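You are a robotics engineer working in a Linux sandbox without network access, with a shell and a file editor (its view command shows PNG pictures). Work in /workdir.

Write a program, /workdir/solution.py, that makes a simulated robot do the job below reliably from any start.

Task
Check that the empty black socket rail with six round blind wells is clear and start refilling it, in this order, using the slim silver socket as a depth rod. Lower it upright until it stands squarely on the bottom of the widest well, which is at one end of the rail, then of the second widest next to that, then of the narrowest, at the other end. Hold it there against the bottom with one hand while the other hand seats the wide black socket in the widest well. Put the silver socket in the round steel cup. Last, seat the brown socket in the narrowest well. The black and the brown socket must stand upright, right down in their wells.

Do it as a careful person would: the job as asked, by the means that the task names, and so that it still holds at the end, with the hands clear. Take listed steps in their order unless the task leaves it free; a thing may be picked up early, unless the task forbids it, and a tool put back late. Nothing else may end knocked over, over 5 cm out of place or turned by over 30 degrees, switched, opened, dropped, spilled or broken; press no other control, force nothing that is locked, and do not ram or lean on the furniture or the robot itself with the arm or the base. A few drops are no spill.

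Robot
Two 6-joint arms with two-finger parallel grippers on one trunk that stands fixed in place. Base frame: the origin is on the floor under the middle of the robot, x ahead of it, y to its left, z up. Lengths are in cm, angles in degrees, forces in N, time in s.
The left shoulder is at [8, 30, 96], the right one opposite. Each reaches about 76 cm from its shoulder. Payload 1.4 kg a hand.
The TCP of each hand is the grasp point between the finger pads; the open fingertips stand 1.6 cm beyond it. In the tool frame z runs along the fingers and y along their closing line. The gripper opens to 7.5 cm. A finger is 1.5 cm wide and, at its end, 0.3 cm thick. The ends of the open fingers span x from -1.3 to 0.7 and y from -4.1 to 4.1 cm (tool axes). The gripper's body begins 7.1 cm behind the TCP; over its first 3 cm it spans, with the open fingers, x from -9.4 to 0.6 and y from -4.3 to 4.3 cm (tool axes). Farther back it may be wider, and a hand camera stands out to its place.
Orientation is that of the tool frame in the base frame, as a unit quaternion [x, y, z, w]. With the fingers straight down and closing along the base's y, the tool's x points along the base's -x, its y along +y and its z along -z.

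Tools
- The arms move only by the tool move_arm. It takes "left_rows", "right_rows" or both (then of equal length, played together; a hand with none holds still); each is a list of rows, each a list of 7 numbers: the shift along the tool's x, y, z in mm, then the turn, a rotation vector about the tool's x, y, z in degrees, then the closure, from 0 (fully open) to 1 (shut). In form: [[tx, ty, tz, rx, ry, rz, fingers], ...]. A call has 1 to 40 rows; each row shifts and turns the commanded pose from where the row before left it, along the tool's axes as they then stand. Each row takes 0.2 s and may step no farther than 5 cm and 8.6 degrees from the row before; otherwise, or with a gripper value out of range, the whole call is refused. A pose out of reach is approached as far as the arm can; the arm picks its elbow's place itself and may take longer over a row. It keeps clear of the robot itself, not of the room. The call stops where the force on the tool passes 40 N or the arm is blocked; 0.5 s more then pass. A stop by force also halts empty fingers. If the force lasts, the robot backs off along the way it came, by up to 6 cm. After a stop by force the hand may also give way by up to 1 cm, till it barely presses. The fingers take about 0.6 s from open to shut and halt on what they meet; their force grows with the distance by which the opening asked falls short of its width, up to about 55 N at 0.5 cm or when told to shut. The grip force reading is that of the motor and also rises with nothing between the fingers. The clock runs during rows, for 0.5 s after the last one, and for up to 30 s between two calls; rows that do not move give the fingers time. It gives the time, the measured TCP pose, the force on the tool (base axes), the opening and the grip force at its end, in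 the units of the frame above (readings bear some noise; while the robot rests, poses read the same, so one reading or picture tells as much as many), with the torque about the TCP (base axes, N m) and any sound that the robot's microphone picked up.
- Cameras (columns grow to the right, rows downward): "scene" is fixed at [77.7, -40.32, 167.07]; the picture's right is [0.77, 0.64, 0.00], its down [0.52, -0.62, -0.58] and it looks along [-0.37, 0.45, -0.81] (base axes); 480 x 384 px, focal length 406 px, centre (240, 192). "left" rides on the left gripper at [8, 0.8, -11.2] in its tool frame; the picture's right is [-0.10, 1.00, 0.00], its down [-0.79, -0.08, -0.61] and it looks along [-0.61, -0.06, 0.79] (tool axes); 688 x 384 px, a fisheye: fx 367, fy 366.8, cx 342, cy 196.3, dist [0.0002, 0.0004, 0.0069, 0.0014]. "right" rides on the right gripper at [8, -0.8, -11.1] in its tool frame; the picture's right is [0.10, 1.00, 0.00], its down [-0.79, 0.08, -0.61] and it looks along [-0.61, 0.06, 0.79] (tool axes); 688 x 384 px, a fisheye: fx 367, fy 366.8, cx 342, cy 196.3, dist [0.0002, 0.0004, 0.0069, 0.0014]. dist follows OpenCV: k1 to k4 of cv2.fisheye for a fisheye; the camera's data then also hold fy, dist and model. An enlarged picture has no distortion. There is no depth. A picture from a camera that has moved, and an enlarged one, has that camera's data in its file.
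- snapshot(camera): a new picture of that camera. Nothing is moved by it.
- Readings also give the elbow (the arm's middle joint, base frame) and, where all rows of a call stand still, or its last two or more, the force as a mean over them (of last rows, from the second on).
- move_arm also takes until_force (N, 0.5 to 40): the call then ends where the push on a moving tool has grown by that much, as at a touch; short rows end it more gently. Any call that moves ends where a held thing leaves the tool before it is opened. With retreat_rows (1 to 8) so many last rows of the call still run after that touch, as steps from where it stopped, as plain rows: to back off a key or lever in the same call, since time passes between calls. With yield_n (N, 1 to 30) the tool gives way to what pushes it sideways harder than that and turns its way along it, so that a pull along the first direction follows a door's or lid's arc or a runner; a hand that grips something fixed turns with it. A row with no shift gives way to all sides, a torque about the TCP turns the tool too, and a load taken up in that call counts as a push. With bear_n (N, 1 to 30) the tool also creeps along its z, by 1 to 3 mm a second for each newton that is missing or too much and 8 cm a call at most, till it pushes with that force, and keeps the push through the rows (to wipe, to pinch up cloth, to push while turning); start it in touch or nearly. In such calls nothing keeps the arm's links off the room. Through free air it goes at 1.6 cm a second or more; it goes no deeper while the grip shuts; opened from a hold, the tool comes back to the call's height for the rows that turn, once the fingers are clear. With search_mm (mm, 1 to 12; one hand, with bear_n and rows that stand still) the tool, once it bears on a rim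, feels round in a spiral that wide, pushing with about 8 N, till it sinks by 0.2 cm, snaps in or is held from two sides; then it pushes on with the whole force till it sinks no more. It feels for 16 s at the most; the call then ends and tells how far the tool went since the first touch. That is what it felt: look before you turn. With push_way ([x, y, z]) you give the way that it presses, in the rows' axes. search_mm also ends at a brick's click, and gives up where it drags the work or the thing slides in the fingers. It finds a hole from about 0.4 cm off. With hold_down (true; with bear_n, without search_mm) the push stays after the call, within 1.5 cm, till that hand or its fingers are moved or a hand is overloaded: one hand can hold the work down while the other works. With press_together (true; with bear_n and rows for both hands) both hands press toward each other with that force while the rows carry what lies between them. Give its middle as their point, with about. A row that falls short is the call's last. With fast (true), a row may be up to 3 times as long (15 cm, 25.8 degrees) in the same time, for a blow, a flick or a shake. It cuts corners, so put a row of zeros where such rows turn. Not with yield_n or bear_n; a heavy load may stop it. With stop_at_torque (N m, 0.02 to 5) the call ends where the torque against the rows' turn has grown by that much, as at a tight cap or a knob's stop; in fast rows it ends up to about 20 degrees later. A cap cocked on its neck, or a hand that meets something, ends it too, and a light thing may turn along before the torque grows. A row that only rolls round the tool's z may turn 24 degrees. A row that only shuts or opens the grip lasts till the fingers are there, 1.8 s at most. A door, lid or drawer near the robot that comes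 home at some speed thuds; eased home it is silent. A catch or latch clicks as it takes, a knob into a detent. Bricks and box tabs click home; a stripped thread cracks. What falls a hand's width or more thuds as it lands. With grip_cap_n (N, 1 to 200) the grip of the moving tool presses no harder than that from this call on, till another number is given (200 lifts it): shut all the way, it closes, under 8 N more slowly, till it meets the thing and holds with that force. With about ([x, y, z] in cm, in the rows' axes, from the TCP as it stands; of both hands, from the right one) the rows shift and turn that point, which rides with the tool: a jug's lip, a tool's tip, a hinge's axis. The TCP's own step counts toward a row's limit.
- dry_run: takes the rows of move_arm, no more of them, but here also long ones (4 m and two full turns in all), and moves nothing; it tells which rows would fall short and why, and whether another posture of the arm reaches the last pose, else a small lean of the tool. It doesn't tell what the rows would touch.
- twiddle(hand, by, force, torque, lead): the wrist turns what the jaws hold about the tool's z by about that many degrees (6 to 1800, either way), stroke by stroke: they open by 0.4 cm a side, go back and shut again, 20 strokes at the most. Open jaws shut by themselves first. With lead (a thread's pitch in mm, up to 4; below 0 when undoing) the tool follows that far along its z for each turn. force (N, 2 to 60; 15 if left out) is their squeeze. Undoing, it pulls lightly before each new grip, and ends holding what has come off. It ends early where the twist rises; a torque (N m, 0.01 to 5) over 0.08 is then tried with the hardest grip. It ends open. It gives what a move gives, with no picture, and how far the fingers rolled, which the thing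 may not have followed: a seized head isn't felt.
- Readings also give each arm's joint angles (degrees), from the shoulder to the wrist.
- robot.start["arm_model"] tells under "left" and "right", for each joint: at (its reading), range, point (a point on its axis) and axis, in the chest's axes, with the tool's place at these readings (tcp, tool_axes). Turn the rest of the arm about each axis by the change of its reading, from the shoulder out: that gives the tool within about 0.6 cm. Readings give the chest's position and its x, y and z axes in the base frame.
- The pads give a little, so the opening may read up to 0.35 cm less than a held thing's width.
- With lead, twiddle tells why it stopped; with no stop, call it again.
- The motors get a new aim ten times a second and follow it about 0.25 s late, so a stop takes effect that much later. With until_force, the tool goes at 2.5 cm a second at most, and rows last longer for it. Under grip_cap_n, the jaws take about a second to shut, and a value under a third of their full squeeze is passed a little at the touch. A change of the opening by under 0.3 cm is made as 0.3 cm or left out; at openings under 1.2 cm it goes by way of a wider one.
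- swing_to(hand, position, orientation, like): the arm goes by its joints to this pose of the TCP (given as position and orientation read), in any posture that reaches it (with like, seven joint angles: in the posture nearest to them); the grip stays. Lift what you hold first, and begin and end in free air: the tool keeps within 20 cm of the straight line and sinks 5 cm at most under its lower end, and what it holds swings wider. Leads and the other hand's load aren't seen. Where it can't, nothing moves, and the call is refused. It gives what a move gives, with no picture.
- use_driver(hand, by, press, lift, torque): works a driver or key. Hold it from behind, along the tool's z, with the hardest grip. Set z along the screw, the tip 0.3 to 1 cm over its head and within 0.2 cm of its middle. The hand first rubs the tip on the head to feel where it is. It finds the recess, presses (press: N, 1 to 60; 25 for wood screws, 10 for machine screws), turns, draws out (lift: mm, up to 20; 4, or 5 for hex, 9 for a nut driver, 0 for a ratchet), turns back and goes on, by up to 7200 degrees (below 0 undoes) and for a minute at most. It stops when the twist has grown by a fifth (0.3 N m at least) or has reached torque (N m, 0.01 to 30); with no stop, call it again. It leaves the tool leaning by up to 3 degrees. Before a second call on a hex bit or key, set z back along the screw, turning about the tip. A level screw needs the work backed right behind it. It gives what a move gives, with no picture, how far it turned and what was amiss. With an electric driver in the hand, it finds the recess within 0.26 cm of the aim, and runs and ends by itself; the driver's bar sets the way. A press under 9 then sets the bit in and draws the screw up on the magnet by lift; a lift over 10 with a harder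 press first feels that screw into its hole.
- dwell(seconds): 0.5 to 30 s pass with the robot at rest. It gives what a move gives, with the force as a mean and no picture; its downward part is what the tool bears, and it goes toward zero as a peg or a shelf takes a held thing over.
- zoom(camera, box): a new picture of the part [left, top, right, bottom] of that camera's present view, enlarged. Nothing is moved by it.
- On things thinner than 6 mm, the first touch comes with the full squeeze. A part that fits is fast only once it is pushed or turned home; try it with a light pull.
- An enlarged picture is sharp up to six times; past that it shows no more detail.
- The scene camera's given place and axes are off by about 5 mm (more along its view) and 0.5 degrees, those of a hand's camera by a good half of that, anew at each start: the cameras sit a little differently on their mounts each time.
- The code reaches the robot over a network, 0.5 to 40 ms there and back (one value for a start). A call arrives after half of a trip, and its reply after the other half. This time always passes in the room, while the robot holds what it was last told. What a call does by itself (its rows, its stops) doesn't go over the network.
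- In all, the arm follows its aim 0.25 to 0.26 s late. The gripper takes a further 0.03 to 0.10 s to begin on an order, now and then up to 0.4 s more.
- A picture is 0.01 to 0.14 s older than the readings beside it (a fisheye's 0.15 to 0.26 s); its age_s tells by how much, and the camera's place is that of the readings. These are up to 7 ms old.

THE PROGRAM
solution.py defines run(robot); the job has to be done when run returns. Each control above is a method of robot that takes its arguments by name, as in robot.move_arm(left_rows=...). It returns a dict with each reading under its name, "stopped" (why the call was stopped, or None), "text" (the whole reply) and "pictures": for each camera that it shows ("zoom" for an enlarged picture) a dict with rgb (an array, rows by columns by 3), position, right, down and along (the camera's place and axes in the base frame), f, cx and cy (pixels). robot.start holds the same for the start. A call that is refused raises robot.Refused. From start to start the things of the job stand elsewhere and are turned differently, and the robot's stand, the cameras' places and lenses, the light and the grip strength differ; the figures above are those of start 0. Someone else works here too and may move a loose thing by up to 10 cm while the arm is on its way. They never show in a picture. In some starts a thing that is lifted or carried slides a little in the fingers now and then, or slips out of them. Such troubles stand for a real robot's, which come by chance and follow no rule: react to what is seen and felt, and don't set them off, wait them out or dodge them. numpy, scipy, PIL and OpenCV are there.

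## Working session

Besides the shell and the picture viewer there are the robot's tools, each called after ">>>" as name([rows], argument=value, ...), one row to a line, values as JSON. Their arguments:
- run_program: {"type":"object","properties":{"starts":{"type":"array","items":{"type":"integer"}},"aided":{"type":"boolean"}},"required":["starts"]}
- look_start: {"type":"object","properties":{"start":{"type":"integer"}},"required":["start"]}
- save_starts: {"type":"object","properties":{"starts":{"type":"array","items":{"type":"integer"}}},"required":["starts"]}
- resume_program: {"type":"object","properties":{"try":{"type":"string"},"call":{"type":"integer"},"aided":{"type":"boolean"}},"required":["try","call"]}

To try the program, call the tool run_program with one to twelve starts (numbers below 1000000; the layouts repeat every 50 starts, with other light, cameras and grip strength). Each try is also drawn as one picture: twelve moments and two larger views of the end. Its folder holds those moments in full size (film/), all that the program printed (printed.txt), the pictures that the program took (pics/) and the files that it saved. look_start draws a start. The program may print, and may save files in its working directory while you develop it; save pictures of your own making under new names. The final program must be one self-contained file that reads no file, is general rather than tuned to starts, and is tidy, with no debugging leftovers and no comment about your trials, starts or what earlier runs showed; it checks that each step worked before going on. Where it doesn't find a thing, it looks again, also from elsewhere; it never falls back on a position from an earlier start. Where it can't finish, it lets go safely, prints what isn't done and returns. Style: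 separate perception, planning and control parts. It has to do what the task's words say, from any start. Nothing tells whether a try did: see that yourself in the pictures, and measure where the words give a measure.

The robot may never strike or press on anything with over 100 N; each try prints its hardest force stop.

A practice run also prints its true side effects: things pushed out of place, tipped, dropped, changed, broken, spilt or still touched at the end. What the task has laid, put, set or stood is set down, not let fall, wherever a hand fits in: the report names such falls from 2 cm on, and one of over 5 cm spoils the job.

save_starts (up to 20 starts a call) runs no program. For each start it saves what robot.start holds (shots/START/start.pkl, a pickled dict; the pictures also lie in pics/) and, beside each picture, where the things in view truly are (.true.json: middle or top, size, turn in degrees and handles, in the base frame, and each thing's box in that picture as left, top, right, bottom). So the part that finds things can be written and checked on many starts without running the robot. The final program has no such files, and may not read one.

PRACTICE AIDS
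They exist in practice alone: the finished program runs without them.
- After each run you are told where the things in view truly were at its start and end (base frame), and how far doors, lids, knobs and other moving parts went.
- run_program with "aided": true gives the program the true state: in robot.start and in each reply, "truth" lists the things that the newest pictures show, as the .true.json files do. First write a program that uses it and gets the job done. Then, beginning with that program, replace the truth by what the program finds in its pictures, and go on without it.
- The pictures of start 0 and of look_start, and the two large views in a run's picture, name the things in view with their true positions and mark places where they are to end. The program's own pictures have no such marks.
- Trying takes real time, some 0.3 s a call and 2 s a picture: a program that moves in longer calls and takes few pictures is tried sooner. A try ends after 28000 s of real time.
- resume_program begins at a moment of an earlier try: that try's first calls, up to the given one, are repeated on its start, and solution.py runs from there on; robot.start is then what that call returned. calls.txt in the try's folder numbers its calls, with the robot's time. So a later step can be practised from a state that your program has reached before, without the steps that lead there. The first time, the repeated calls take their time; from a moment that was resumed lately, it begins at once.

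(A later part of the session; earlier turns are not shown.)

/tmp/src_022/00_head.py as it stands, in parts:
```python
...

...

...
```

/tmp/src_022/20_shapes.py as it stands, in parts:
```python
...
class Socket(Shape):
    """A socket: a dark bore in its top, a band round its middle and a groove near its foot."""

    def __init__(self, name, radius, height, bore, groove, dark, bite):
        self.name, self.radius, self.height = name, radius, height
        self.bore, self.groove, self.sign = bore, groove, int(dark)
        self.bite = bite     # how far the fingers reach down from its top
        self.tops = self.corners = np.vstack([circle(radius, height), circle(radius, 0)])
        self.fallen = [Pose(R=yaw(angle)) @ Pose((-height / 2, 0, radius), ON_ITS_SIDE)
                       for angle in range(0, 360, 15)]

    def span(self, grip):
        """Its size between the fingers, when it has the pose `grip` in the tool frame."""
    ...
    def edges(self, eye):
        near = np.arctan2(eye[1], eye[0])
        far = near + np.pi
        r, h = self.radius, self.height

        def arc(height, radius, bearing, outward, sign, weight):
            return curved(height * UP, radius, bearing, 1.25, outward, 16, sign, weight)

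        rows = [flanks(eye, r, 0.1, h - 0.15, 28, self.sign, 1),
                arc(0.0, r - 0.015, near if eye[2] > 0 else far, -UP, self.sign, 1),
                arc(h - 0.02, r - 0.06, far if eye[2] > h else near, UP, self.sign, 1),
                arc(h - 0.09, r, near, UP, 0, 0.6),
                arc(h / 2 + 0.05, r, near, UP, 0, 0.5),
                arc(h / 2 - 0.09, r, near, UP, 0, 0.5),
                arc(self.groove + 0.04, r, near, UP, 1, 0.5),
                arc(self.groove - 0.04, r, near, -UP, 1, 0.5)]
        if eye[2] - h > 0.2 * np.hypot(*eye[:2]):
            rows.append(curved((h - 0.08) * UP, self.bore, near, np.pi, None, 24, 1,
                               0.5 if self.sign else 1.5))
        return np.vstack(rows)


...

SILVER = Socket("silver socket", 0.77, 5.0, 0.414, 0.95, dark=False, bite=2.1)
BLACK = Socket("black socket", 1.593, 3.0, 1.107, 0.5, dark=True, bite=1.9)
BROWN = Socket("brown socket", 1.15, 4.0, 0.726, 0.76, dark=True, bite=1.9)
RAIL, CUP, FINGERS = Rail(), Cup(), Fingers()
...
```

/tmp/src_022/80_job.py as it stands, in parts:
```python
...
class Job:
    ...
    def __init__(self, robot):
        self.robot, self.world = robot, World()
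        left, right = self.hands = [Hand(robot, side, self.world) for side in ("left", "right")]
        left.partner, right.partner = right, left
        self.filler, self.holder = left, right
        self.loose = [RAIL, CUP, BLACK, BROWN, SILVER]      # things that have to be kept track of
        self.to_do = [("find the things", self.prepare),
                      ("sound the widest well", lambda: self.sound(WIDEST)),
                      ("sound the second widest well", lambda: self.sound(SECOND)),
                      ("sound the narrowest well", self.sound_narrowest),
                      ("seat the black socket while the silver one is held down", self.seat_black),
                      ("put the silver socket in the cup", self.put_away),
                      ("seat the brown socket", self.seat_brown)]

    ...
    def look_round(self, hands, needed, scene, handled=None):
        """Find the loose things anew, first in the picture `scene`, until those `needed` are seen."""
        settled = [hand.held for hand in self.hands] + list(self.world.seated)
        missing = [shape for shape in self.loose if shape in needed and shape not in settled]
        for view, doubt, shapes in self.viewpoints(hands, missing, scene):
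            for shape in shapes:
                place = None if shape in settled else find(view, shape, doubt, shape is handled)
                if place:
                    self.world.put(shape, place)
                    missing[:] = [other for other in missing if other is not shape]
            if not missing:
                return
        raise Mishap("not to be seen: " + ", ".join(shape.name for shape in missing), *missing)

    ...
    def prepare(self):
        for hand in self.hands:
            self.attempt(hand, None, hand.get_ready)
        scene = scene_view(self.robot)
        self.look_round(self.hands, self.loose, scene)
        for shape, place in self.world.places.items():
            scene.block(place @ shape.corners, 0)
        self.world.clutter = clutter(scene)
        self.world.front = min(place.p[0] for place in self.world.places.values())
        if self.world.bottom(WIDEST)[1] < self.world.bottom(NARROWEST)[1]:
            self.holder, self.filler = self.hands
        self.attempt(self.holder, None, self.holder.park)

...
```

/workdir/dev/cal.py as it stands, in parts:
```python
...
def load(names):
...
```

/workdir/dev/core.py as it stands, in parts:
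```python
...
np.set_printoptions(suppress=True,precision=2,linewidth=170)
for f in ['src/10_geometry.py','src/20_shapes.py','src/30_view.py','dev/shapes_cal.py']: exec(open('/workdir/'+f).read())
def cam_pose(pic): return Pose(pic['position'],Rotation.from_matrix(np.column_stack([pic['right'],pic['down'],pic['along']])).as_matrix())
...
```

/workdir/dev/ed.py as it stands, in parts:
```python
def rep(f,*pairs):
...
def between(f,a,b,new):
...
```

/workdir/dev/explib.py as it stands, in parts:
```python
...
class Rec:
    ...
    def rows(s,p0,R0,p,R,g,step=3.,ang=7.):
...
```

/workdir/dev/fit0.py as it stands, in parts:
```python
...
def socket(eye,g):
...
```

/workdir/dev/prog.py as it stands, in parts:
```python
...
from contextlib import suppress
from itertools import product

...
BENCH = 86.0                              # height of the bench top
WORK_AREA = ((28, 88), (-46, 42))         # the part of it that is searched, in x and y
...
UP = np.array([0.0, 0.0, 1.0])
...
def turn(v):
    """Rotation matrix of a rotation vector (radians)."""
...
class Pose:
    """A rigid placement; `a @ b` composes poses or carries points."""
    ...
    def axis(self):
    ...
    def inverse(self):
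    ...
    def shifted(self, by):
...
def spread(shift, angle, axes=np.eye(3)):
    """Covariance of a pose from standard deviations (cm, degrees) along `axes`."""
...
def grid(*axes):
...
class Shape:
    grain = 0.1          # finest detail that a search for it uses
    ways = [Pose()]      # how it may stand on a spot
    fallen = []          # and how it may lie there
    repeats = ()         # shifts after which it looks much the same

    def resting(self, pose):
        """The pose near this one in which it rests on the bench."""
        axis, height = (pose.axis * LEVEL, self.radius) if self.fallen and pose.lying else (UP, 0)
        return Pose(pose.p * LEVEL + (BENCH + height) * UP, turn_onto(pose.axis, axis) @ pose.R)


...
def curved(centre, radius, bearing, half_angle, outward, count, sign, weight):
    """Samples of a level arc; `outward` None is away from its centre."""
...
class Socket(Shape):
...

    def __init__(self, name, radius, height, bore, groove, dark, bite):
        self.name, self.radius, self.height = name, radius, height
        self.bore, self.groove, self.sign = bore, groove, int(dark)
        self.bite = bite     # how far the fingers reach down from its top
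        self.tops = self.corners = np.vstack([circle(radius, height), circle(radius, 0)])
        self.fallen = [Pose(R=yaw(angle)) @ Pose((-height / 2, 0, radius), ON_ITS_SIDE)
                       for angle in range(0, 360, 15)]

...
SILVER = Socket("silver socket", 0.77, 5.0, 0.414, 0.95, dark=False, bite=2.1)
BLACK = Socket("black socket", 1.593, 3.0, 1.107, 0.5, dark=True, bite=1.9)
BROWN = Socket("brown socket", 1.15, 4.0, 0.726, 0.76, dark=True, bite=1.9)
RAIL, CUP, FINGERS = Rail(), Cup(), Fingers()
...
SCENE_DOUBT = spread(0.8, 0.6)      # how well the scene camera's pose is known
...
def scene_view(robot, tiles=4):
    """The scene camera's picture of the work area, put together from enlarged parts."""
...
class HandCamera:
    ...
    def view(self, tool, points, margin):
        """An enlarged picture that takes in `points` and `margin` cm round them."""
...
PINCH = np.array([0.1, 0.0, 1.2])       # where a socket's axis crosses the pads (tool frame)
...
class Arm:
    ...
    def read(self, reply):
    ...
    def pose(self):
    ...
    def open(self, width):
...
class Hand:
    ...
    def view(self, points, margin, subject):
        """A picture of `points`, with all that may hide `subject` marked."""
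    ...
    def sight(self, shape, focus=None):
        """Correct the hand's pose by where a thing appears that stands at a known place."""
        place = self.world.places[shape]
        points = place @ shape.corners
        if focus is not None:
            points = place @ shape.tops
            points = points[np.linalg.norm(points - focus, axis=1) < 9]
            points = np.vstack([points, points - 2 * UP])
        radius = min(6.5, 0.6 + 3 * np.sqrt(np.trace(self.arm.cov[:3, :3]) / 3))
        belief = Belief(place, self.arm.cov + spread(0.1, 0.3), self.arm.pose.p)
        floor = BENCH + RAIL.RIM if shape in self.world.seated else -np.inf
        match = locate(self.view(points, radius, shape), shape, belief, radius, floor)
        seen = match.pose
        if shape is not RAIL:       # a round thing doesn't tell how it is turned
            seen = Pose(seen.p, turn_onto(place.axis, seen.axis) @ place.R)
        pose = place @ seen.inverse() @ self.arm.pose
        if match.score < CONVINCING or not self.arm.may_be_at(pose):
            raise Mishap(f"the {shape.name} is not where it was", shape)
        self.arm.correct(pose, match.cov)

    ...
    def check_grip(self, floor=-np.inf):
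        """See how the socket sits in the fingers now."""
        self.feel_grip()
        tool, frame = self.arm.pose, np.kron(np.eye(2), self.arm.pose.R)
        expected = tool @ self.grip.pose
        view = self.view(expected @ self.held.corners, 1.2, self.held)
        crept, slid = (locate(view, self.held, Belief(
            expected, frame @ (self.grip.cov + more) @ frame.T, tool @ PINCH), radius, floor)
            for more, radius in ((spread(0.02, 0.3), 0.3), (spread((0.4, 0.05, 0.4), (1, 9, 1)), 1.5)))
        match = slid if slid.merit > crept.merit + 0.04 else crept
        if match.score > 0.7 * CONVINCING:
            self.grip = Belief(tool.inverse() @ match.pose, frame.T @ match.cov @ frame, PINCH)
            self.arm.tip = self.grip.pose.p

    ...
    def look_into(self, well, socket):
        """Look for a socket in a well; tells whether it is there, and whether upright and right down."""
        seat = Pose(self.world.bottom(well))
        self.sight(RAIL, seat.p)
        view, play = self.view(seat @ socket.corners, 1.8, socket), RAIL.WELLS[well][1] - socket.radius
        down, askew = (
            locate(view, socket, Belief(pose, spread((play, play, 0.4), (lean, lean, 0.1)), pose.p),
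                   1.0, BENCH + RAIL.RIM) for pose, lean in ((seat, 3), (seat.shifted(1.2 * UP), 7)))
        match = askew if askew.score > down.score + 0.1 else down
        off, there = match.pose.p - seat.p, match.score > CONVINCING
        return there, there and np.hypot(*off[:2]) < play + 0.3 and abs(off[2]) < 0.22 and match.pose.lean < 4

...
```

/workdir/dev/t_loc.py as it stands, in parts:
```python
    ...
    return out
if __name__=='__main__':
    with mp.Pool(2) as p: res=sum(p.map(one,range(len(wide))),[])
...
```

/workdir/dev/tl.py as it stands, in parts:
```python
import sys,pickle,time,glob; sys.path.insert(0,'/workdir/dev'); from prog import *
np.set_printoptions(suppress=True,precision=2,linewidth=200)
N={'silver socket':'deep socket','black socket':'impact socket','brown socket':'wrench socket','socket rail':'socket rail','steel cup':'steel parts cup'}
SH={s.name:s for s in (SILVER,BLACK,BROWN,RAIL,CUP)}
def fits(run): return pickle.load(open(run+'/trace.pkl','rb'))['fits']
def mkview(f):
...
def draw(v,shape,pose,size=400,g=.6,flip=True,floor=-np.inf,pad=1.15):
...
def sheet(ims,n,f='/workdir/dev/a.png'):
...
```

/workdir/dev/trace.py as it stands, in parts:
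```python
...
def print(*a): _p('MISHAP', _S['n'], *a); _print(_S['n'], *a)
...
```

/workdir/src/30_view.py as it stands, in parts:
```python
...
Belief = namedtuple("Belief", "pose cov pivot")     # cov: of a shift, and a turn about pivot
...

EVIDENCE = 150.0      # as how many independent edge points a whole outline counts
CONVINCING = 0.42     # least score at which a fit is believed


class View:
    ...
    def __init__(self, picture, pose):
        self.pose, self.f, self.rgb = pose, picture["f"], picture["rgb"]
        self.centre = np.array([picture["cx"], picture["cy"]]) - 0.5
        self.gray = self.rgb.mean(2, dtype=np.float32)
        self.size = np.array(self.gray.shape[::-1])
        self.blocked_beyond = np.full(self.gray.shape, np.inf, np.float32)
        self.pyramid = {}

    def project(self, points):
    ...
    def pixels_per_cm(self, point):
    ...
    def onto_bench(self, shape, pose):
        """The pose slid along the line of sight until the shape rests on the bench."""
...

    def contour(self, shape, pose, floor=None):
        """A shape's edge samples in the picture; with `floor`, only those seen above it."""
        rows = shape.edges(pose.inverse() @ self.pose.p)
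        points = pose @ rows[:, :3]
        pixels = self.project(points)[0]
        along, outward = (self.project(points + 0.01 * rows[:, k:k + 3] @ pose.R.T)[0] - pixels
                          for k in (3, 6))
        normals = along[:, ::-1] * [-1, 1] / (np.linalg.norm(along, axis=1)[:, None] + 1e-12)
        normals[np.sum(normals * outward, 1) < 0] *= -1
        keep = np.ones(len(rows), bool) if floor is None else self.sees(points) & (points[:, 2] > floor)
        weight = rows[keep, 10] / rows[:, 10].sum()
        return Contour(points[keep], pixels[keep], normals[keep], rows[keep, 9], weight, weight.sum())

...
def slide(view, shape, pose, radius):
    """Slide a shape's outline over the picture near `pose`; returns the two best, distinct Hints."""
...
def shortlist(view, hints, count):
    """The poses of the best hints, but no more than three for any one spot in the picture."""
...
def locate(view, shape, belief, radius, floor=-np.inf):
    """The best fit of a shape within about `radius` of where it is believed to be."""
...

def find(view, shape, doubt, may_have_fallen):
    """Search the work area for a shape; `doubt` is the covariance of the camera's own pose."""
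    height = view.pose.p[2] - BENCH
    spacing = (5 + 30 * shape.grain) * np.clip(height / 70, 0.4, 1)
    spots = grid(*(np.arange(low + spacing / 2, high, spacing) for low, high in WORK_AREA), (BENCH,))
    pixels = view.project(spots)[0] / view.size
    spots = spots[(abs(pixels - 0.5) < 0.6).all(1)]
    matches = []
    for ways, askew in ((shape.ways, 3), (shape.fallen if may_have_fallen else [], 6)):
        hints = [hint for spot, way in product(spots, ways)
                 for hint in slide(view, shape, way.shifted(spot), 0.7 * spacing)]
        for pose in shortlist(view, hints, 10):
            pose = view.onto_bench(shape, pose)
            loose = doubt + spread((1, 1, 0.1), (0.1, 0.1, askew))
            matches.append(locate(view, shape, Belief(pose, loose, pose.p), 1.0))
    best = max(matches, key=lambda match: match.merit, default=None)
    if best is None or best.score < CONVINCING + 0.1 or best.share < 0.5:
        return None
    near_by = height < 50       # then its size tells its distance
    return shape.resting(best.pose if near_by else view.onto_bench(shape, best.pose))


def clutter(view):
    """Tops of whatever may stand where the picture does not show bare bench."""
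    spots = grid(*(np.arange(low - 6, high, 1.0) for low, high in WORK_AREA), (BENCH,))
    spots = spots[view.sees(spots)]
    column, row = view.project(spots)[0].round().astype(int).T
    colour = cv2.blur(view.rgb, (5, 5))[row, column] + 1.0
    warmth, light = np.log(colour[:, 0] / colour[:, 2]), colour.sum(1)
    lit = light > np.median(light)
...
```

View /workdir/dev/a.png

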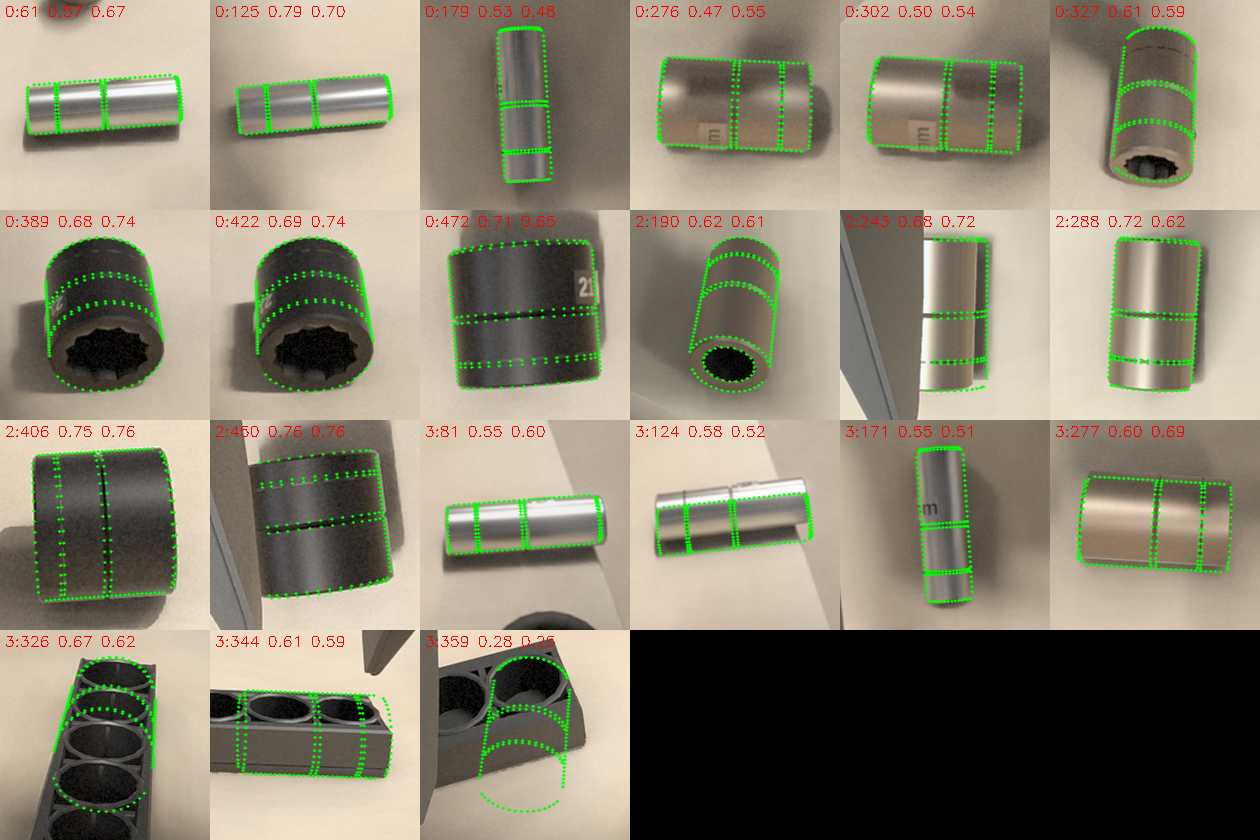

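```bash
cd /workdir && cat > dev/v19.py <<'E'
from tl import *
def darkline(view,s,pose,h):
    eye=pose.inverse()@view.pose.p; near=np.arctan2(eye[1],eye[0])
    hs=h+np.linspace(-0.3,0.3,31)
    pts=np.array([pose@curved(z*UP,s.radius,near,0.8,UP,60,0,0)[:,:3] for z in hs])
    px=view.project(pts)[0]
    strip=np.log(cv2.remap(view.gray,np.float32(px),None,cv2.INTER_LINEAR)+8)
    prof=strip.mean(1)
    return np.max(np.minimum(prof[:-8],prof[8:])-prof[4:-4])
ims=[]
for run in ('022_start0','022_start2','022_start3'):
    for f in fits('runs/'+run):
        if f['kind']=='sight' and Pose(*f['pose']).lying:
            v=mkview(f); s=SH[f['shape']]; P=Pose(*f['pose']); v.gray=(v.rgb@np.float32((0,.3,.7))).astype(np.float32)
            print(run[-1],f['n'],s.name[:5],f'{v.pixels_per_cm(P.p):.0f} {darkline(v,s,P,s.groove):.3f} {darkline(v,s,P,s.height-s.groove):.3f}',end=' | ')
wide,close=pickle.load(open('/tmp/sets.pkl','rb'))
for name in list(SH)[:3]:
  for lo,hi in ((0,50),(50,200)):
    r=[]
    for f in close+wide:
        if f['shape']==name:
            v=mkview(f); s=SH[name]; P=Pose(*f['pose']); v.gray=(v.rgb@np.float32((0,.3,.7))).astype(np.float32)
            if lo<v.pixels_per_cm(P.p)<hi: r.append((darkline(v,s,P,s.groove),darkline(v,s,P,s.height-s.groove)))
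    r=np.array(r); print('\n',name,lo,len(r),np.percentile(r[:,0],(0,10,50)).round(3),np.percentile(r[:,1],(50,90,100)).round(3),np.mean(r[:,0]>r[:,1]),end='')
E
sed -i 's/precision=2/precision=3/' dev/tl.py; python3 dev/v19.py
```

```text
0 61 silve 32 0.003 0.686 | 0 65 silve 61 0.011 0.908 | 0 68 silve 81 0.018 1.005 | 0 70 silve 88 -0.000 0.951 | 0 76 silve 91 -0.003 0.979 | 0 82 silve 92 -0.008 0.990 | 0 125 silve 33 0.713 0.002 | 0 128 silve 68 0.775 0.001 | 0 130 silve 85 0.949 0.005 | 0 136 silve 85 0.955 0.002 | 0 138 silve 95 0.955 0.000 | 0 139 silve 100 0.948 0.004 | 0 179 silve 35 1.046 0.014 | 0 182 silve 68 0.909 0.007 | 0 184 silve 83 0.856 0.003 | 0 186 silve 86 0.855 -0.006 | 0 189 silve 94 0.873 -0.008 | 0 190 silve 100 0.864 -0.009 | 0 276 brown 35 0.000 0.356 | 0 280 brown 63 0.011 0.476 | 0 282 brown 89 0.007 0.435 | 0 302 brown 34 0.004 0.411 | 0 306 brown 65 0.007 0.529 | 0 327 brown 38 0.010 0.281 | 0 332 brown 71 0.014 0.351 | 0 335 brown 91 0.006 0.359 | 0 338 brown 104 0.013 0.490 | 0 340 brown 115 0.011 0.496 | 0 343 brown 115 0.005 0.444 | 0 389 black 32 0.016 0.028 | 0 392 black 65 0.032 0.015 | 0 394 black 81 0.017 0.023 | 0 397 black 87 0.044 0.041 | 0 399 black 98 0.023 0.043 | 0 400 black 103 0.016 0.015 | 0 422 black 32 0.015 0.031 | 0 426 black 66 0.033 0.015 | 0 429 black 81 0.010 0.037 | 0 431 black 90 0.011 0.021 | 0 434 black 95 0.019 0.022 | 0 435 black 103 0.018 0.017 | 0 472 black 36 0.016 0.017 | 0 476 black 83 0.010 0.011 | 0 482 black 103 0.031 0.016 | 2 190 brown 34 0.389 0.009 | 2 194 brown 60 0.464 -0.013 | 2 197 brown 75 0.469 0.003 | 2 199 brown 86 0.479 0.002 | 2 202 brown 94 0.482 0.004 | 2 204 brown 98 0.495 0.004 | 2 243 brown 35 0.306 0.004 | 2 248 brown 69 0.466 0.001 | 2 251 brown 87 0.492 -0.000 | 2 256 brown 92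 0.554 -0.001 | 2 262 brown 100 0.562 -0.000 | 2 268 brown 101 0.565 -0.001 | 2 288 brown 35 0.544 0.001 | 2 292 brown 75 0.466 0.002 | 2 294 brown 92 0.512 0.004 | 2 300 brown 92 0.526 -0.002 | 2 306 brown 99 0.542 -0.002 | 2 311 brown 103 0.531 -0.003 | 2 406 black 34 0.018 0.030 | 2 409 black 73 0.059 0.056 | 2 411 black 100 0.046 0.117 | 2 414 black 111 0.010 0.104 | 2 417 black 123 0.032 0.058 | 2 418 black 134 0.031 0.055 | 2 450 black 36 0.007 0.029 | 2 454 black 81 0.015 0.013 | 2 457 black 104 0.010 0.017 | 2 459 black 103 0.015 0.050 | 2 465 black 114 0.017 0.094 | 2 471 black 115 0.011 0.138 | 3 81 silve 29 -0.001 0.452 | 3 85 silve 59 -0.003 0.008 | 3 89 silve 78 -0.002 -0.013 | 3 92 silve 89 0.006 0.002 | 3 98 silve 90 -0.008 0.002 | 3 104 silve 91 -0.007 0.010 | 3 124 silve 33 0.479 0.009 | 3 128 silve 63 0.950 0.018 | 3 131 silve 81 1.089 0.003 | 3 134 silve 89 1.073 -0.010 | 3 136 silve 95 1.037 0.007 | 3 137 silve 100 1.049 0.007 | 3 171 silve 34 0.689 0.004 | 3 174 silve 66 0.802 0.004 | 3 176 silve 79 0.873 0.005 | 3 180 silve 83 0.879 0.007 | 3 183 silve 92 0.886 -0.003 | 3 185 silve 94 0.888 -0.014 | 3 277 brown 34 0.001 0.577 | 3 280 brown 67 0.007 0.525 | 3 282 brown 90 0.004 0.503 | 3 284 brown 96 0.006 0.442 | 3 286 brown 107 0.004 0.455 | 3 287 brown 113 0.009 0.445 | 3 326 brown 54 -0.007 0.008 | 3 344 brown 36 0.009 0.029 | 3 359 brown 32 0.021 0.096 | 
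 silver socket 0 41 [0.686 1.122 1.258] [0.001 0.006 0.011] 1.0
 silver socket 50 61 [0.    0.    1.151] [0.    0.009 0.014] 0.9180327868852459
 black socket 0 34 [0.002 0.011 0.02 ] [0.022 0.096 0.157] 0.5882352941176471
 black socket 50 5 [0.015 0.018 0.024] [0.011 0.033 0.047] 0.8
 brown socket 0 23 [0.185 0.249 0.426] [0.005 0.015 0.031] 1.0
 brown socket 50 39 [-0.037  0.29   0.463] [0.002 0.007 0.016] 0.8974358974358975
```

```bash
cd /workdir && python3 - <<'E'
import sys; sys.path.insert(0,'dev')
from ed import *
rep('src/20_shapes.py',
('''    grain = 0.1          # finest detail that a search for it uses
''','''    grain = 0.1          # finest detail that a search for it uses
    convincing = 0.42    # least score at which a fit of it is believed
'''),
('''    def __init__(self, name, radius, height, bore, groove, dark, bite):
        self.name, self.radius, self.height = name, radius, height
''','''    def __init__(self, name, radius, height, bore, groove, dark, bite, convincing=Shape.convincing):
        self.name, self.radius, self.height, self.convincing = name, radius, height, convincing
'''),
('dark=True, bite=1.9)\nRAIL','dark=True, bite=1.9, convincing=0.35)\nRAIL'))
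rep('src/30_view.py',
('''CONVINCING = 0.42     # least score at which a fit is believed
''',''),
('self.gray = self.rgb.mean(2, dtype=np.float32)','self.gray = self.rgb @ np.float32([0, 0.3, 0.7])      # brown and bench differ most in blue'),
('''    def contour(self, shape, pose, floor=None):''','''    def changes_since(self, earlier):
        """A copy in which all is blocked that looks as it did in an earlier picture."""
        ratio = cv2.GaussianBlur(np.log((self.gray + 20) / (earlier.gray + 20)), (0, 0), 1.5)
        changed = cv2.dilate(np.uint8(abs(ratio - np.median(ratio)) > 0.15), np.ones((15, 15)))
        view = copy(self)
        view.blocked_beyond, view.pyramid = np.where(changed, self.blocked_beyond, 0), {}
        return view

    def contour(self, shape, pose, floor=None):'''))
between('src/30_view.py','def find(','def clutter(','''def follow(view, shape, belief, radius, jolt, margin, floor):
    """Fit a shape where it is expected, unless a fit that allows for a `jolt` is better by `margin`."""
    calm = locate(view, shape, belief, radius, floor)
    jolted = locate(view, shape, belief._replace(cov=belief.cov + jolt), radius + 1.2, floor)
    return jolted if min(jolted.merit - calm.merit, jolted.score - calm.score) > margin else calm


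def search(view, shape, ways, doubt):
    """The best fit of a shape that rests in one of `ways` anywhere in the work area, if any."""
    spacing = (5 + 30 * shape.grain) * np.clip((view.pose.p[2] - BENCH) / 70, 0.4, 1)
    spots = grid(*(np.arange(low + spacing / 2, high, spacing) for low, high in WORK_AREA), (BENCH,))
    spots = spots[(abs(view.project(spots)[0] / view.size - 0.5) < 0.6).all(1)]
    hints = [hint for spot, way in product(spots, ways)
             for hint in slide(view, shape, way.shifted(spot), 0.7 * spacing)]
    poses = [view.onto_bench(shape, pose) for pose in shortlist(view, hints, 10)]
    matches = [locate(view, shape, Belief(pose, doubt + spread((1, 1, 0.1), (0.1, 0.1, 4)), pose.p), 1.0)
               for pose in poses]
    return max((match for match in matches if match.share > 0.5), key=lambda match: match.merit, default=None)


def groove_contrast(view, socket, pose):
    """How much darker than its surroundings a socket is where its groove should be."""
    eye = pose.inverse() @ view.pose.p
    arcs = [curved(height * UP, socket.radius, np.arctan2(eye[1], eye[0]), 0.8, UP, 60, 0, 0)[:, :3]
            for height in socket.groove + np.linspace(-0.3, 0.3, 31)]
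    strip = cv2.remap(view.gray, np.float32(view.project(pose @ arcs)[0]), None, cv2.INTER_LINEAR)
    profile = np.log(strip + 8).mean(1)
    return np.max(np.minimum(profile[:-10], profile[10:]) - profile[5:-5])


def find(view, shape, doubt, earlier=None):
    """Where a shape stands, if it is to be seen; `doubt` is the covariance of the camera's own pose.

    Given an `earlier` picture by the same camera, a socket is also sought lying on its side.
    """
    match = search(view, shape, shape.ways, doubt)
    least = max(match.score if match else 0, shape.convincing + 0.1)
    pose = match.pose if match and match.score >= least else None
    if earlier:
        match = search(view.changes_since(earlier), shape, shape.fallen, doubt)
        if match and match.score > (least if pose else shape.convincing):
            reverse = match.pose @ Pose(shape.height * UP, turn([np.pi, 0, 0]))
            pose = max(match.pose, reverse, key=lambda way: groove_contrast(view, shape, way))
    near_by = view.pose.p[2] - BENCH < 50       # then its size tells its distance
    return pose and shape.resting(pose if near_by else view.onto_bench(shape, pose))


''')
rep('src/00_head.py',('from itertools','from copy import copy\nfrom itertools'))
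rep('src/70_hand.py',
('''        match = locate(self.view(points, radius, shape), shape, belief, radius, floor)
''','''        match = follow(self.view(points, radius, shape), shape, belief, radius, spread(0.8, 1), 0.1, floor)
'''),
('match.score < CONVINCING or','match.score < shape.convincing or'),
('''        crept, slid = (locate(view, self.held, Belief(
            expected, frame @ (self.grip.cov + more) @ frame.T, tool @ PINCH), radius, floor)
            for more, radius in ((spread(0.02, 0.3), 0.3), (spread((0.4, 0.05, 0.4), (1, 9, 1)), 1.5)))
        match = slid if slid.merit > crept.merit + 0.04 else crept
        if match.score > 0.7 * CONVINCING:''','''        belief = Belief(expected, frame @ (self.grip.cov + spread(0.02, 0.3)) @ frame.T, tool @ PINCH)
        match = follow(view, self.held, belief, 0.3, spread((0.4, 0.05, 0.4), (1, 9, 1), tool.R), 0.04, floor)
        if match.score > 0.75 * self.held.convincing:'''),
('match.score > CONVINCING\n','match.score > socket.convincing\n'))
E
dev/build.sh; grep -n CONVINCING src/*; cat > dev/t_find.py <<'E'
from tl import *
import prog, multiprocessing as mp
cv2.setNumThreads(1)
jobs=[]
for run in sys.argv[1:]:
    fs=[f for f in fits(run) if f['kind']=='survey' and f['cam'][0][2]>150]
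    for f in fs[1:]:
        for s in (SILVER,BLACK,BROWN):
            t=f['truth'][N[s.name]]
            if 80<t['tilt']<100 and t['centre'][2]>80: jobs.append((run,fs[0],f,s))
def one(k):
    run,f0,f,s=jobs[k]; v=mkview(f); v0=mkview(f0); t=time.process_time()
    up=search(v,s,s.ways,SCENE_DOUBT); ly=search(v.changes_since(v0),s,s.fallen,SCENE_DOUBT); t=time.process_time()-t
    P=ly.pose; R=P@Pose(s.height*UP,turn([np.pi,0,0])); g=[groove_contrast(v,s,p) for p in (P,R)]
    Q=s.resting(v.onto_bench(s,P)); e=Q@(s.height/2*UP)-f['truth'][N[s.name]]['centre']
    im=draw(v,s,P if g[0]>g[1] else R,size=180,pad=1.6,flip=False); cv2.putText(im,f"{run[-2:]}:{f['n']}",(4,14),0,0.5,(255,0,0),1)
    return f"{run[5:]} {f['n']} {s.name[:5]} up {up.score:.2f} lying {ly.score:.2f} sh {ly.share:.2f} groove {g[0]:.3f} {g[1]:.3f} err {e[:2].round(1)} t {t:.0f}",im
if __name__=='__main__':
    with mp.Pool(2) as p: res=p.map(one,range(len(jobs)))
    for r in res: print(r[0])
    sheet([r[1] for r in res],7)
E
export OMP_NUM_THREADS=1 OPENBLAS_NUM_THREADS=1; time python3 dev/t_find.py runs/022_start0 runs/022_start2 runs/022_start3
```

```text
1548 dev/prog.py
022_start0 58 silve up 0.41 lying 0.59 sh 1.00 groove 0.005 0.704 err [-0.4 -0.3] t 10
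022_start0 123 silve up 0.41 lying 0.79 sh 1.00 groove 0.008 0.600 err [-0.5 -0.2] t 11
022_start0 177 silve up 0.42 lying 0.80 sh 1.00 groove 0.644 0.011 err [-0.6 -0.3] t 11
022_start0 270 brown up 0.48 lying 0.42 sh 1.00 groove 0.071 -0.018 err [-5.3 -0.6] t 11
022_start0 296 brown up 0.44 lying 0.41 sh 1.00 groove 0.030 0.027 err [-5.3 13.7] t 11
022_start0 321 brown up 0.44 lying 0.53 sh 1.00 groove 0.336 0.007 err [-0.5 -0.2] t 10
022_start0 386 black up 0.33 lying 0.66 sh 1.00 groove 0.052 0.007 err [-0.7 -0.3] t 11
022_start0 386 brown up 0.42 lying 0.70 sh 1.00 groove 0.380 0.012 err [-0.4 -0.2] t 11
022_start0 419 black up 0.34 lying 0.62 sh 1.00 groove 0.069 -0.001 err [-0.7 -0.3] t 11
022_start0 419 brown up 0.40 lying 0.71 sh 1.00 groove 0.376 0.012 err [-0.4 -0.2] t 11
022_start0 470 black up 0.33 lying 0.72 sh 1.00 groove 0.020 0.002 err [-0.6 -0.3] t 11
022_start0 470 brown up 0.43 lying 0.70 sh 1.00 groove 0.390 0.006 err [-0.4 -0.2] t 11
022_start0 499 black up 0.33 lying 0.71 sh 1.00 groove 0.023 0.031 err [-0.6 -0.3] t 12
022_start0 499 brown up 0.38 lying 0.70 sh 1.00 groove 0.405 0.010 err [-0.4 -0.2] t 12
022_start2 187 brown up 0.45 lying 0.58 sh 1.00 groove 0.497 0.003 err [-0.2  1. ] t 12
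022_start2 241 brown up 0.45 lying 0.85 sh 1.00 groove 0.474 0.008 err [-0.2  1. ] t 11
022_start2 285 brown up 0.45 lying 0.81 sh 1.00 groove 0.485 0.005 err [-0.2  1. ] t 11
022_start2 403 black up 0.45 lying 0.77 sh 1.00 groove 0.008 0.050 err [0.3 1.3] t 12
022_start2 448 black up 0.45 lying 0.72 sh 1.00 groove 0.010 0.012 err [0.2 1.3] t 12
022_start3 62 silve up 0.41 lying 0.50 sh 1.00 groove 0.027 0.038 err [-10.7  -4.4] t 10
022_start3 75 silve up 0.42 lying 0.80 sh 1.00 groove 0.428 0.005 err [-0.  0.] t 10
022_start3 120 silve up 0.42 lying 0.68 sh 1.00 groove 0.547 0.024 err [-0. -0.] t 10
022_start3 169 silve up 0.42 lying 0.78 sh 1.00 groove 0.350 0.003 err [-0.  -0.1] t 10
022_start3 271 brown up 0.39 lying 0.42 sh 1.00 groove 0.091 0.021 err [-5.7 21.4] t 10
022_start3 320 brown up 0.40 lying 0.45 sh 1.00 groove 0.072 0.016 err [ 4.2 24.2] t 11
022_start3 338 brown up 0.40 lying 0.48 sh 0.98 groove -0.026 -0.076 err [10.3 10.8] t 10
022_start3 356 brown up 0.32 lying 0.54 sh 1.00 groove 0.024 0.008 err [ 2.  15.2] t 10
022_start3 403 black up 0.40 lying 0.72 sh 1.00 groove 0.033 0.042 err [-0.  -0.1] t 10
022_start3 403 brown up 0.34 lying 0.36 sh 1.00 groove -0.003 -0.098 err [ 0.8 27.6] t 10
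022_start3 416 black up 0.40 lying 0.71 sh 1.00 groove 0.035 0.023 err [-0.  -0.1] t 11
022_start3 416 brown up 0.34 lying 0.39 sh 0.98 groove -0.081 -0.058 err [ 0.8 27.7] t 11
022_start3 428 black up 0.40 lying 0.71 sh 1.00 groove 0.018 0.013 err [-0.  -0.1] t 10
022_start3 428 brown up 0.34 lying 0.37 sh 1.00 groove 0.429 0.052 err [ 1.7 27.9] t 11
real	3m21.126s
user	5m58.555s
sys	0m3.668s
```

View /workdir/dev/a.png

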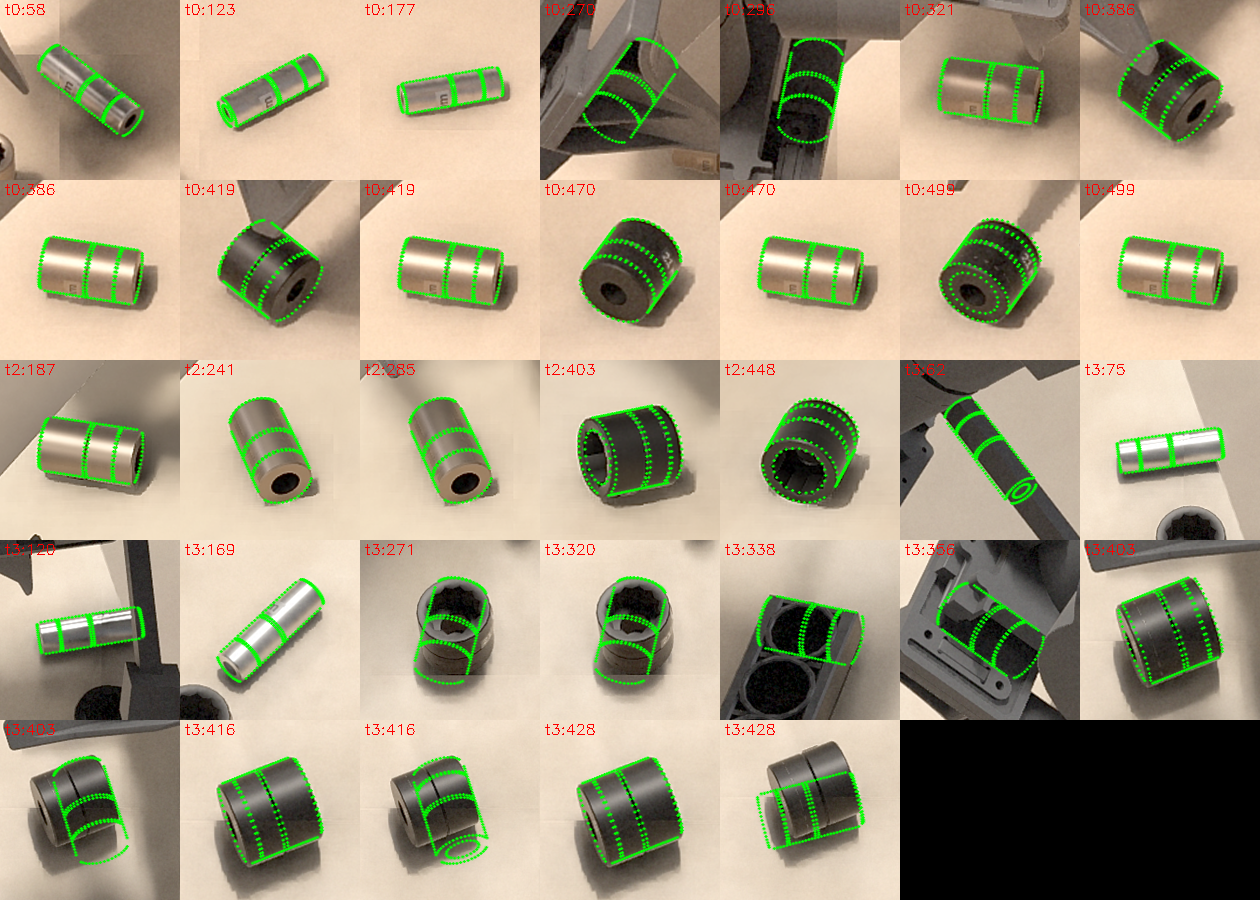

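```bash
cd /workdir && python3 - <<'E'
import sys; sys.path.insert(0,'dev')
from ed import *
between('src/30_view.py','def search(','def clutter(','''def search(view, shape, ways, doubt):
    """Fits of a shape that rests in one of `ways` anywhere in the work area."""
    spacing = (5 + 30 * shape.grain) * np.clip((view.pose.p[2] - BENCH) / 70, 0.4, 1)
    spots = grid(*(np.arange(low + spacing / 2, high, spacing) for low, high in WORK_AREA), (BENCH,))
    spots = spots[(abs(view.project(spots)[0] / view.size - 0.5) < 0.6).all(1)]
    hints = [hint for spot, way in product(spots, ways)
             for hint in slide(view, shape, way.shifted(spot), 0.7 * spacing)]
    poses = [view.onto_bench(shape, pose) for pose in shortlist(view, hints, 10)]
    poses += [pose @ shape.end_for_end for pose in poses if pose.lying]
    doubt = doubt + spread((1, 1, 0.1), (0.1, 0.1, 4))
    return [locate(view, shape, Belief(pose, doubt, pose.p), 1.0) for pose in poses]


def groove_credit(view, shape, pose):
    """What a socket's fit gains if a dark line runs where its groove should be."""
    if not isinstance(shape, Socket):
        return 0.0
    eye = pose.inverse() @ view.pose.p
    arcs = [curved(height * UP, shape.radius, np.arctan2(eye[1], eye[0]), 0.8, UP, 60, 0, 0)[:, :3]
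            for height in shape.groove + np.linspace(-0.3, 0.3, 31)]
    strip = cv2.remap(view.gray, np.float32(view.project(pose @ arcs)[0]), None, cv2.INTER_LINEAR)
    profile = np.log(strip + 8).mean(1)
    return np.clip(np.max(np.minimum(profile[:-10], profile[10:]) - profile[5:-5]) / 2, 0, 0.15)


def find(view, shape, doubt, earlier=None):
    """Where a shape stands, if it is to be seen; `doubt` is the covariance of the camera's own pose.

    Given an `earlier` picture by the same camera, a socket is also sought lying on its side.
    """
    matches = search(view, shape, shape.ways, doubt)
    if earlier:
        matches += search(view.changes_since(earlier), shape, shape.fallen, doubt)
    rated = [(match, groove_credit(view, shape, match.pose)) for match in matches if match.share > 0.5]
    best, credit = max(rated, key=lambda pair: pair[0].merit + pair[1], default=(None, 0))
    if best is None or best.score + credit < FOUND:
        return None
    near_by = view.pose.p[2] - BENCH < 50       # then its size tells its distance
    return shape.resting(best.pose if near_by else view.onto_bench(shape, best.pose))


''')
rep('src/30_view.py',('''a whole outline counts
''','''a whole outline counts
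FOUND = 0.56          # least score of the best fit in a search of the whole work area
'''))
rep('src/20_shapes.py',
('''    """A socket: a dark bore in its top, a band round its middle and a groove near its foot."""

    def __init__(self, name, radius, height, bore, groove, dark, bite, convincing=Shape.convincing):''',
'''    """A socket: a dark bore in each end, a band round its middle and a groove near its foot."""

    def __init__(self, name, radius, height, bores, groove, dark, bite, convincing=Shape.convincing):'''),
('self.bore, self.groove, self.sign = bore, groove, int(dark)','self.bores, self.groove, self.sign = bores, groove, int(dark)'),
('''                       for angle in range(0, 360, 15)]
''','''                       for angle in range(0, 360, 15)]
        self.end_for_end = Pose(height * UP, turn([np.pi, 0, 0]))
'''),
('''        if eye[2] - h > 0.2 * np.hypot(*eye[:2]):
            rows.append(curved((h - 0.08) * UP, self.bore, near, np.pi, None, 24, 1,
                               0.5 if self.sign else 1.5))
''','''        for bore, level, beyond in zip(self.bores, (h - 0.08, 0), (eye[2] - h, -eye[2])):
            if beyond > 0.2 * np.hypot(*eye[:2]):
                rows.append(curved(level * UP, bore, near, np.pi, None, 24, 1, 0.5 if self.sign else 1.5))
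'''),
('5.0, 0.414, 0.95','5.0, (0.414, 0.33), 0.95'),('3.0, 1.107, 0.5','3.0, (1.107, 0.52), 0.5'),('4.0, 0.726, 0.76','4.0, (0.726, 0.52), 0.76'))
rep('src/80_job.py',
('''        self.filler, self.holder = left, right
''','''        self.filler, self.holder = left, right
        self.first_scene = None
'''),
('''                place = None if shape in settled else find(view, shape, doubt, shape is handled)
''','''                earlier = self.first_scene if shape is handled and doubt is SCENE_DOUBT else None
                place = None if shape in settled else find(view, shape, doubt, earlier)
'''),
('''        scene = scene_view(self.robot)
        self.look_round(self.hands''','''        scene = self.first_scene = scene_view(self.robot)
        self.look_round(self.hands'''))
rep('dev/t_find.py',(open('/workdir/dev/t_find.py').read().split("t=time.process_time()\n")[1].split("if __name__")[0],
'''    ms=search(v,s,s.ways,SCENE_DOUBT)+search(v.changes_since(v0),s,s.fallen,SCENE_DOUBT); t=time.process_time()-t
    ms=sorted([(m.merit+groove_credit(v,s,m.pose),m) for m in ms if m.share>.5],key=lambda x:-x[0]); m=ms[0][1]; P=m.pose
    rev=[c for c,o in ms if o.pose.axis@P.axis<-.8 and np.linalg.norm((o.pose@s.end_for_end).p-P.p)<2]
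    Q=s.resting(v.onto_bench(s,P)); e=Q@(s.height/2*UP)-f['truth'][N[s.name]]['centre']
    im=draw(v,s,P,size=180,pad=1.3,flip=False); cv2.putText(im,f"{run[-2:]}:{f['n']} {m.score+groove_credit(v,s,P):.2f}",(4,14),0,0.5,(255,0,0),1)
    return f"{run[5:]} {f['n']} {s.name[:5]} {m.score:.2f} credit {ms[0][0]:.2f} rev {rev[0] if rev else 0:.2f} err {e[:2].round(1)} t {t:.0f}",im
'''))
E
dev/build.sh; export OMP_NUM_THREADS=1 OPENBLAS_NUM_THREADS=1; time python3 dev/t_find.py runs/022_start0 runs/022_start2 runs/022_start3
```

```text
1553 dev/prog.py
022_start0 58 silve 0.66 credit 0.79 rev 0.58 err [-0.5 -0.2] t 14
022_start0 123 silve 0.79 credit 0.91 rev 0.80 err [-0.5 -0.3] t 14
022_start0 177 silve 0.80 credit 0.90 rev 0.67 err [-0.6 -0.3] t 13
022_start0 270 brown 0.48 credit 0.51 rev 0.00 err [10.  28.4] t 14
022_start0 296 brown 0.44 credit 0.49 rev 0.00 err [10.  28.4] t 14
022_start0 321 brown 0.53 credit 0.67 rev 0.44 err [-0.5 -0.2] t 14
022_start0 386 black 0.64 credit 0.63 rev 0.53 err [-0.7 -0.3] t 14
022_start0 386 brown 0.70 credit 0.82 rev 0.60 err [-0.4 -0.2] t 14
022_start0 419 black 0.63 credit 0.65 rev 0.52 err [-0.7 -0.3] t 14
022_start0 419 brown 0.71 credit 0.83 rev 0.59 err [-0.4 -0.2] t 14
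022_start0 470 black 0.70 credit 0.66 rev 0.56 err [-0.6 -0.3] t 14
022_start0 470 brown 0.70 credit 0.82 rev 0.59 err [-0.4 -0.2] t 14
022_start0 499 black 0.69 credit 0.66 rev 0.58 err [-0.6 -0.3] t 14
022_start0 499 brown 0.70 credit 0.83 rev 0.59 err [-0.4 -0.2] t 14
022_start2 187 brown 0.58 credit 0.72 rev 0.47 err [-0.2  1. ] t 15
022_start2 241 brown 0.82 credit 0.96 rev 0.70 err [-0.2  1. ] t 14
022_start2 285 brown 0.78 credit 0.92 rev 0.67 err [-0.2  1. ] t 14
022_start2 403 black 0.71 credit 0.71 rev 0.70 err [0.2 1.2] t 15
022_start2 448 black 0.70 credit 0.70 rev 0.67 err [0.2 1.2] t 14
022_start3 62 silve 0.36 credit 0.43 rev 0.00 err [-1.8 -3.3] t 12
022_start3 75 silve 0.80 credit 0.93 rev 0.69 err [-0.  0.] t 12
022_start3 120 silve 0.68 credit 0.81 rev 0.65 err [-0. -0.] t 12
022_start3 169 silve 0.76 credit 0.91 rev 0.61 err [ 0.  -0.1] t 13
022_start3 271 brown 0.39 credit 0.46 rev 0.39 err [-6.  21.5] t 13
022_start3 320 brown 0.41 credit 0.47 rev 0.37 err [ 3.9 24.3] t 12
022_start3 338 brown 0.40 credit 0.45 rev 0.38 err [ 3.9 24.3] t 12
022_start3 356 brown 0.50 credit 0.49 rev 0.44 err [ 2.  15.2] t 12
022_start3 403 black 0.72 credit 0.66 rev 0.64 err [-0.  -0.1] t 12
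022_start3 403 brown 0.35 credit 0.49 rev 0.33 err [ 1.7 27.9] t 12
022_start3 416 black 0.71 credit 0.64 rev 0.60 err [-0.  -0.1] t 13
022_start3 416 brown 0.35 credit 0.50 rev 0.34 err [ 1.7 27.9] t 13
022_start3 428 black 0.71 credit 0.63 rev 0.60 err [-0.  -0.1] t 12
022_start3 428 brown 0.38 credit 0.52 rev 0.37 err [ 1.7 27.9] t 13
real	4m14.048s
user	7m28.459s
sys	0m4.011s
```

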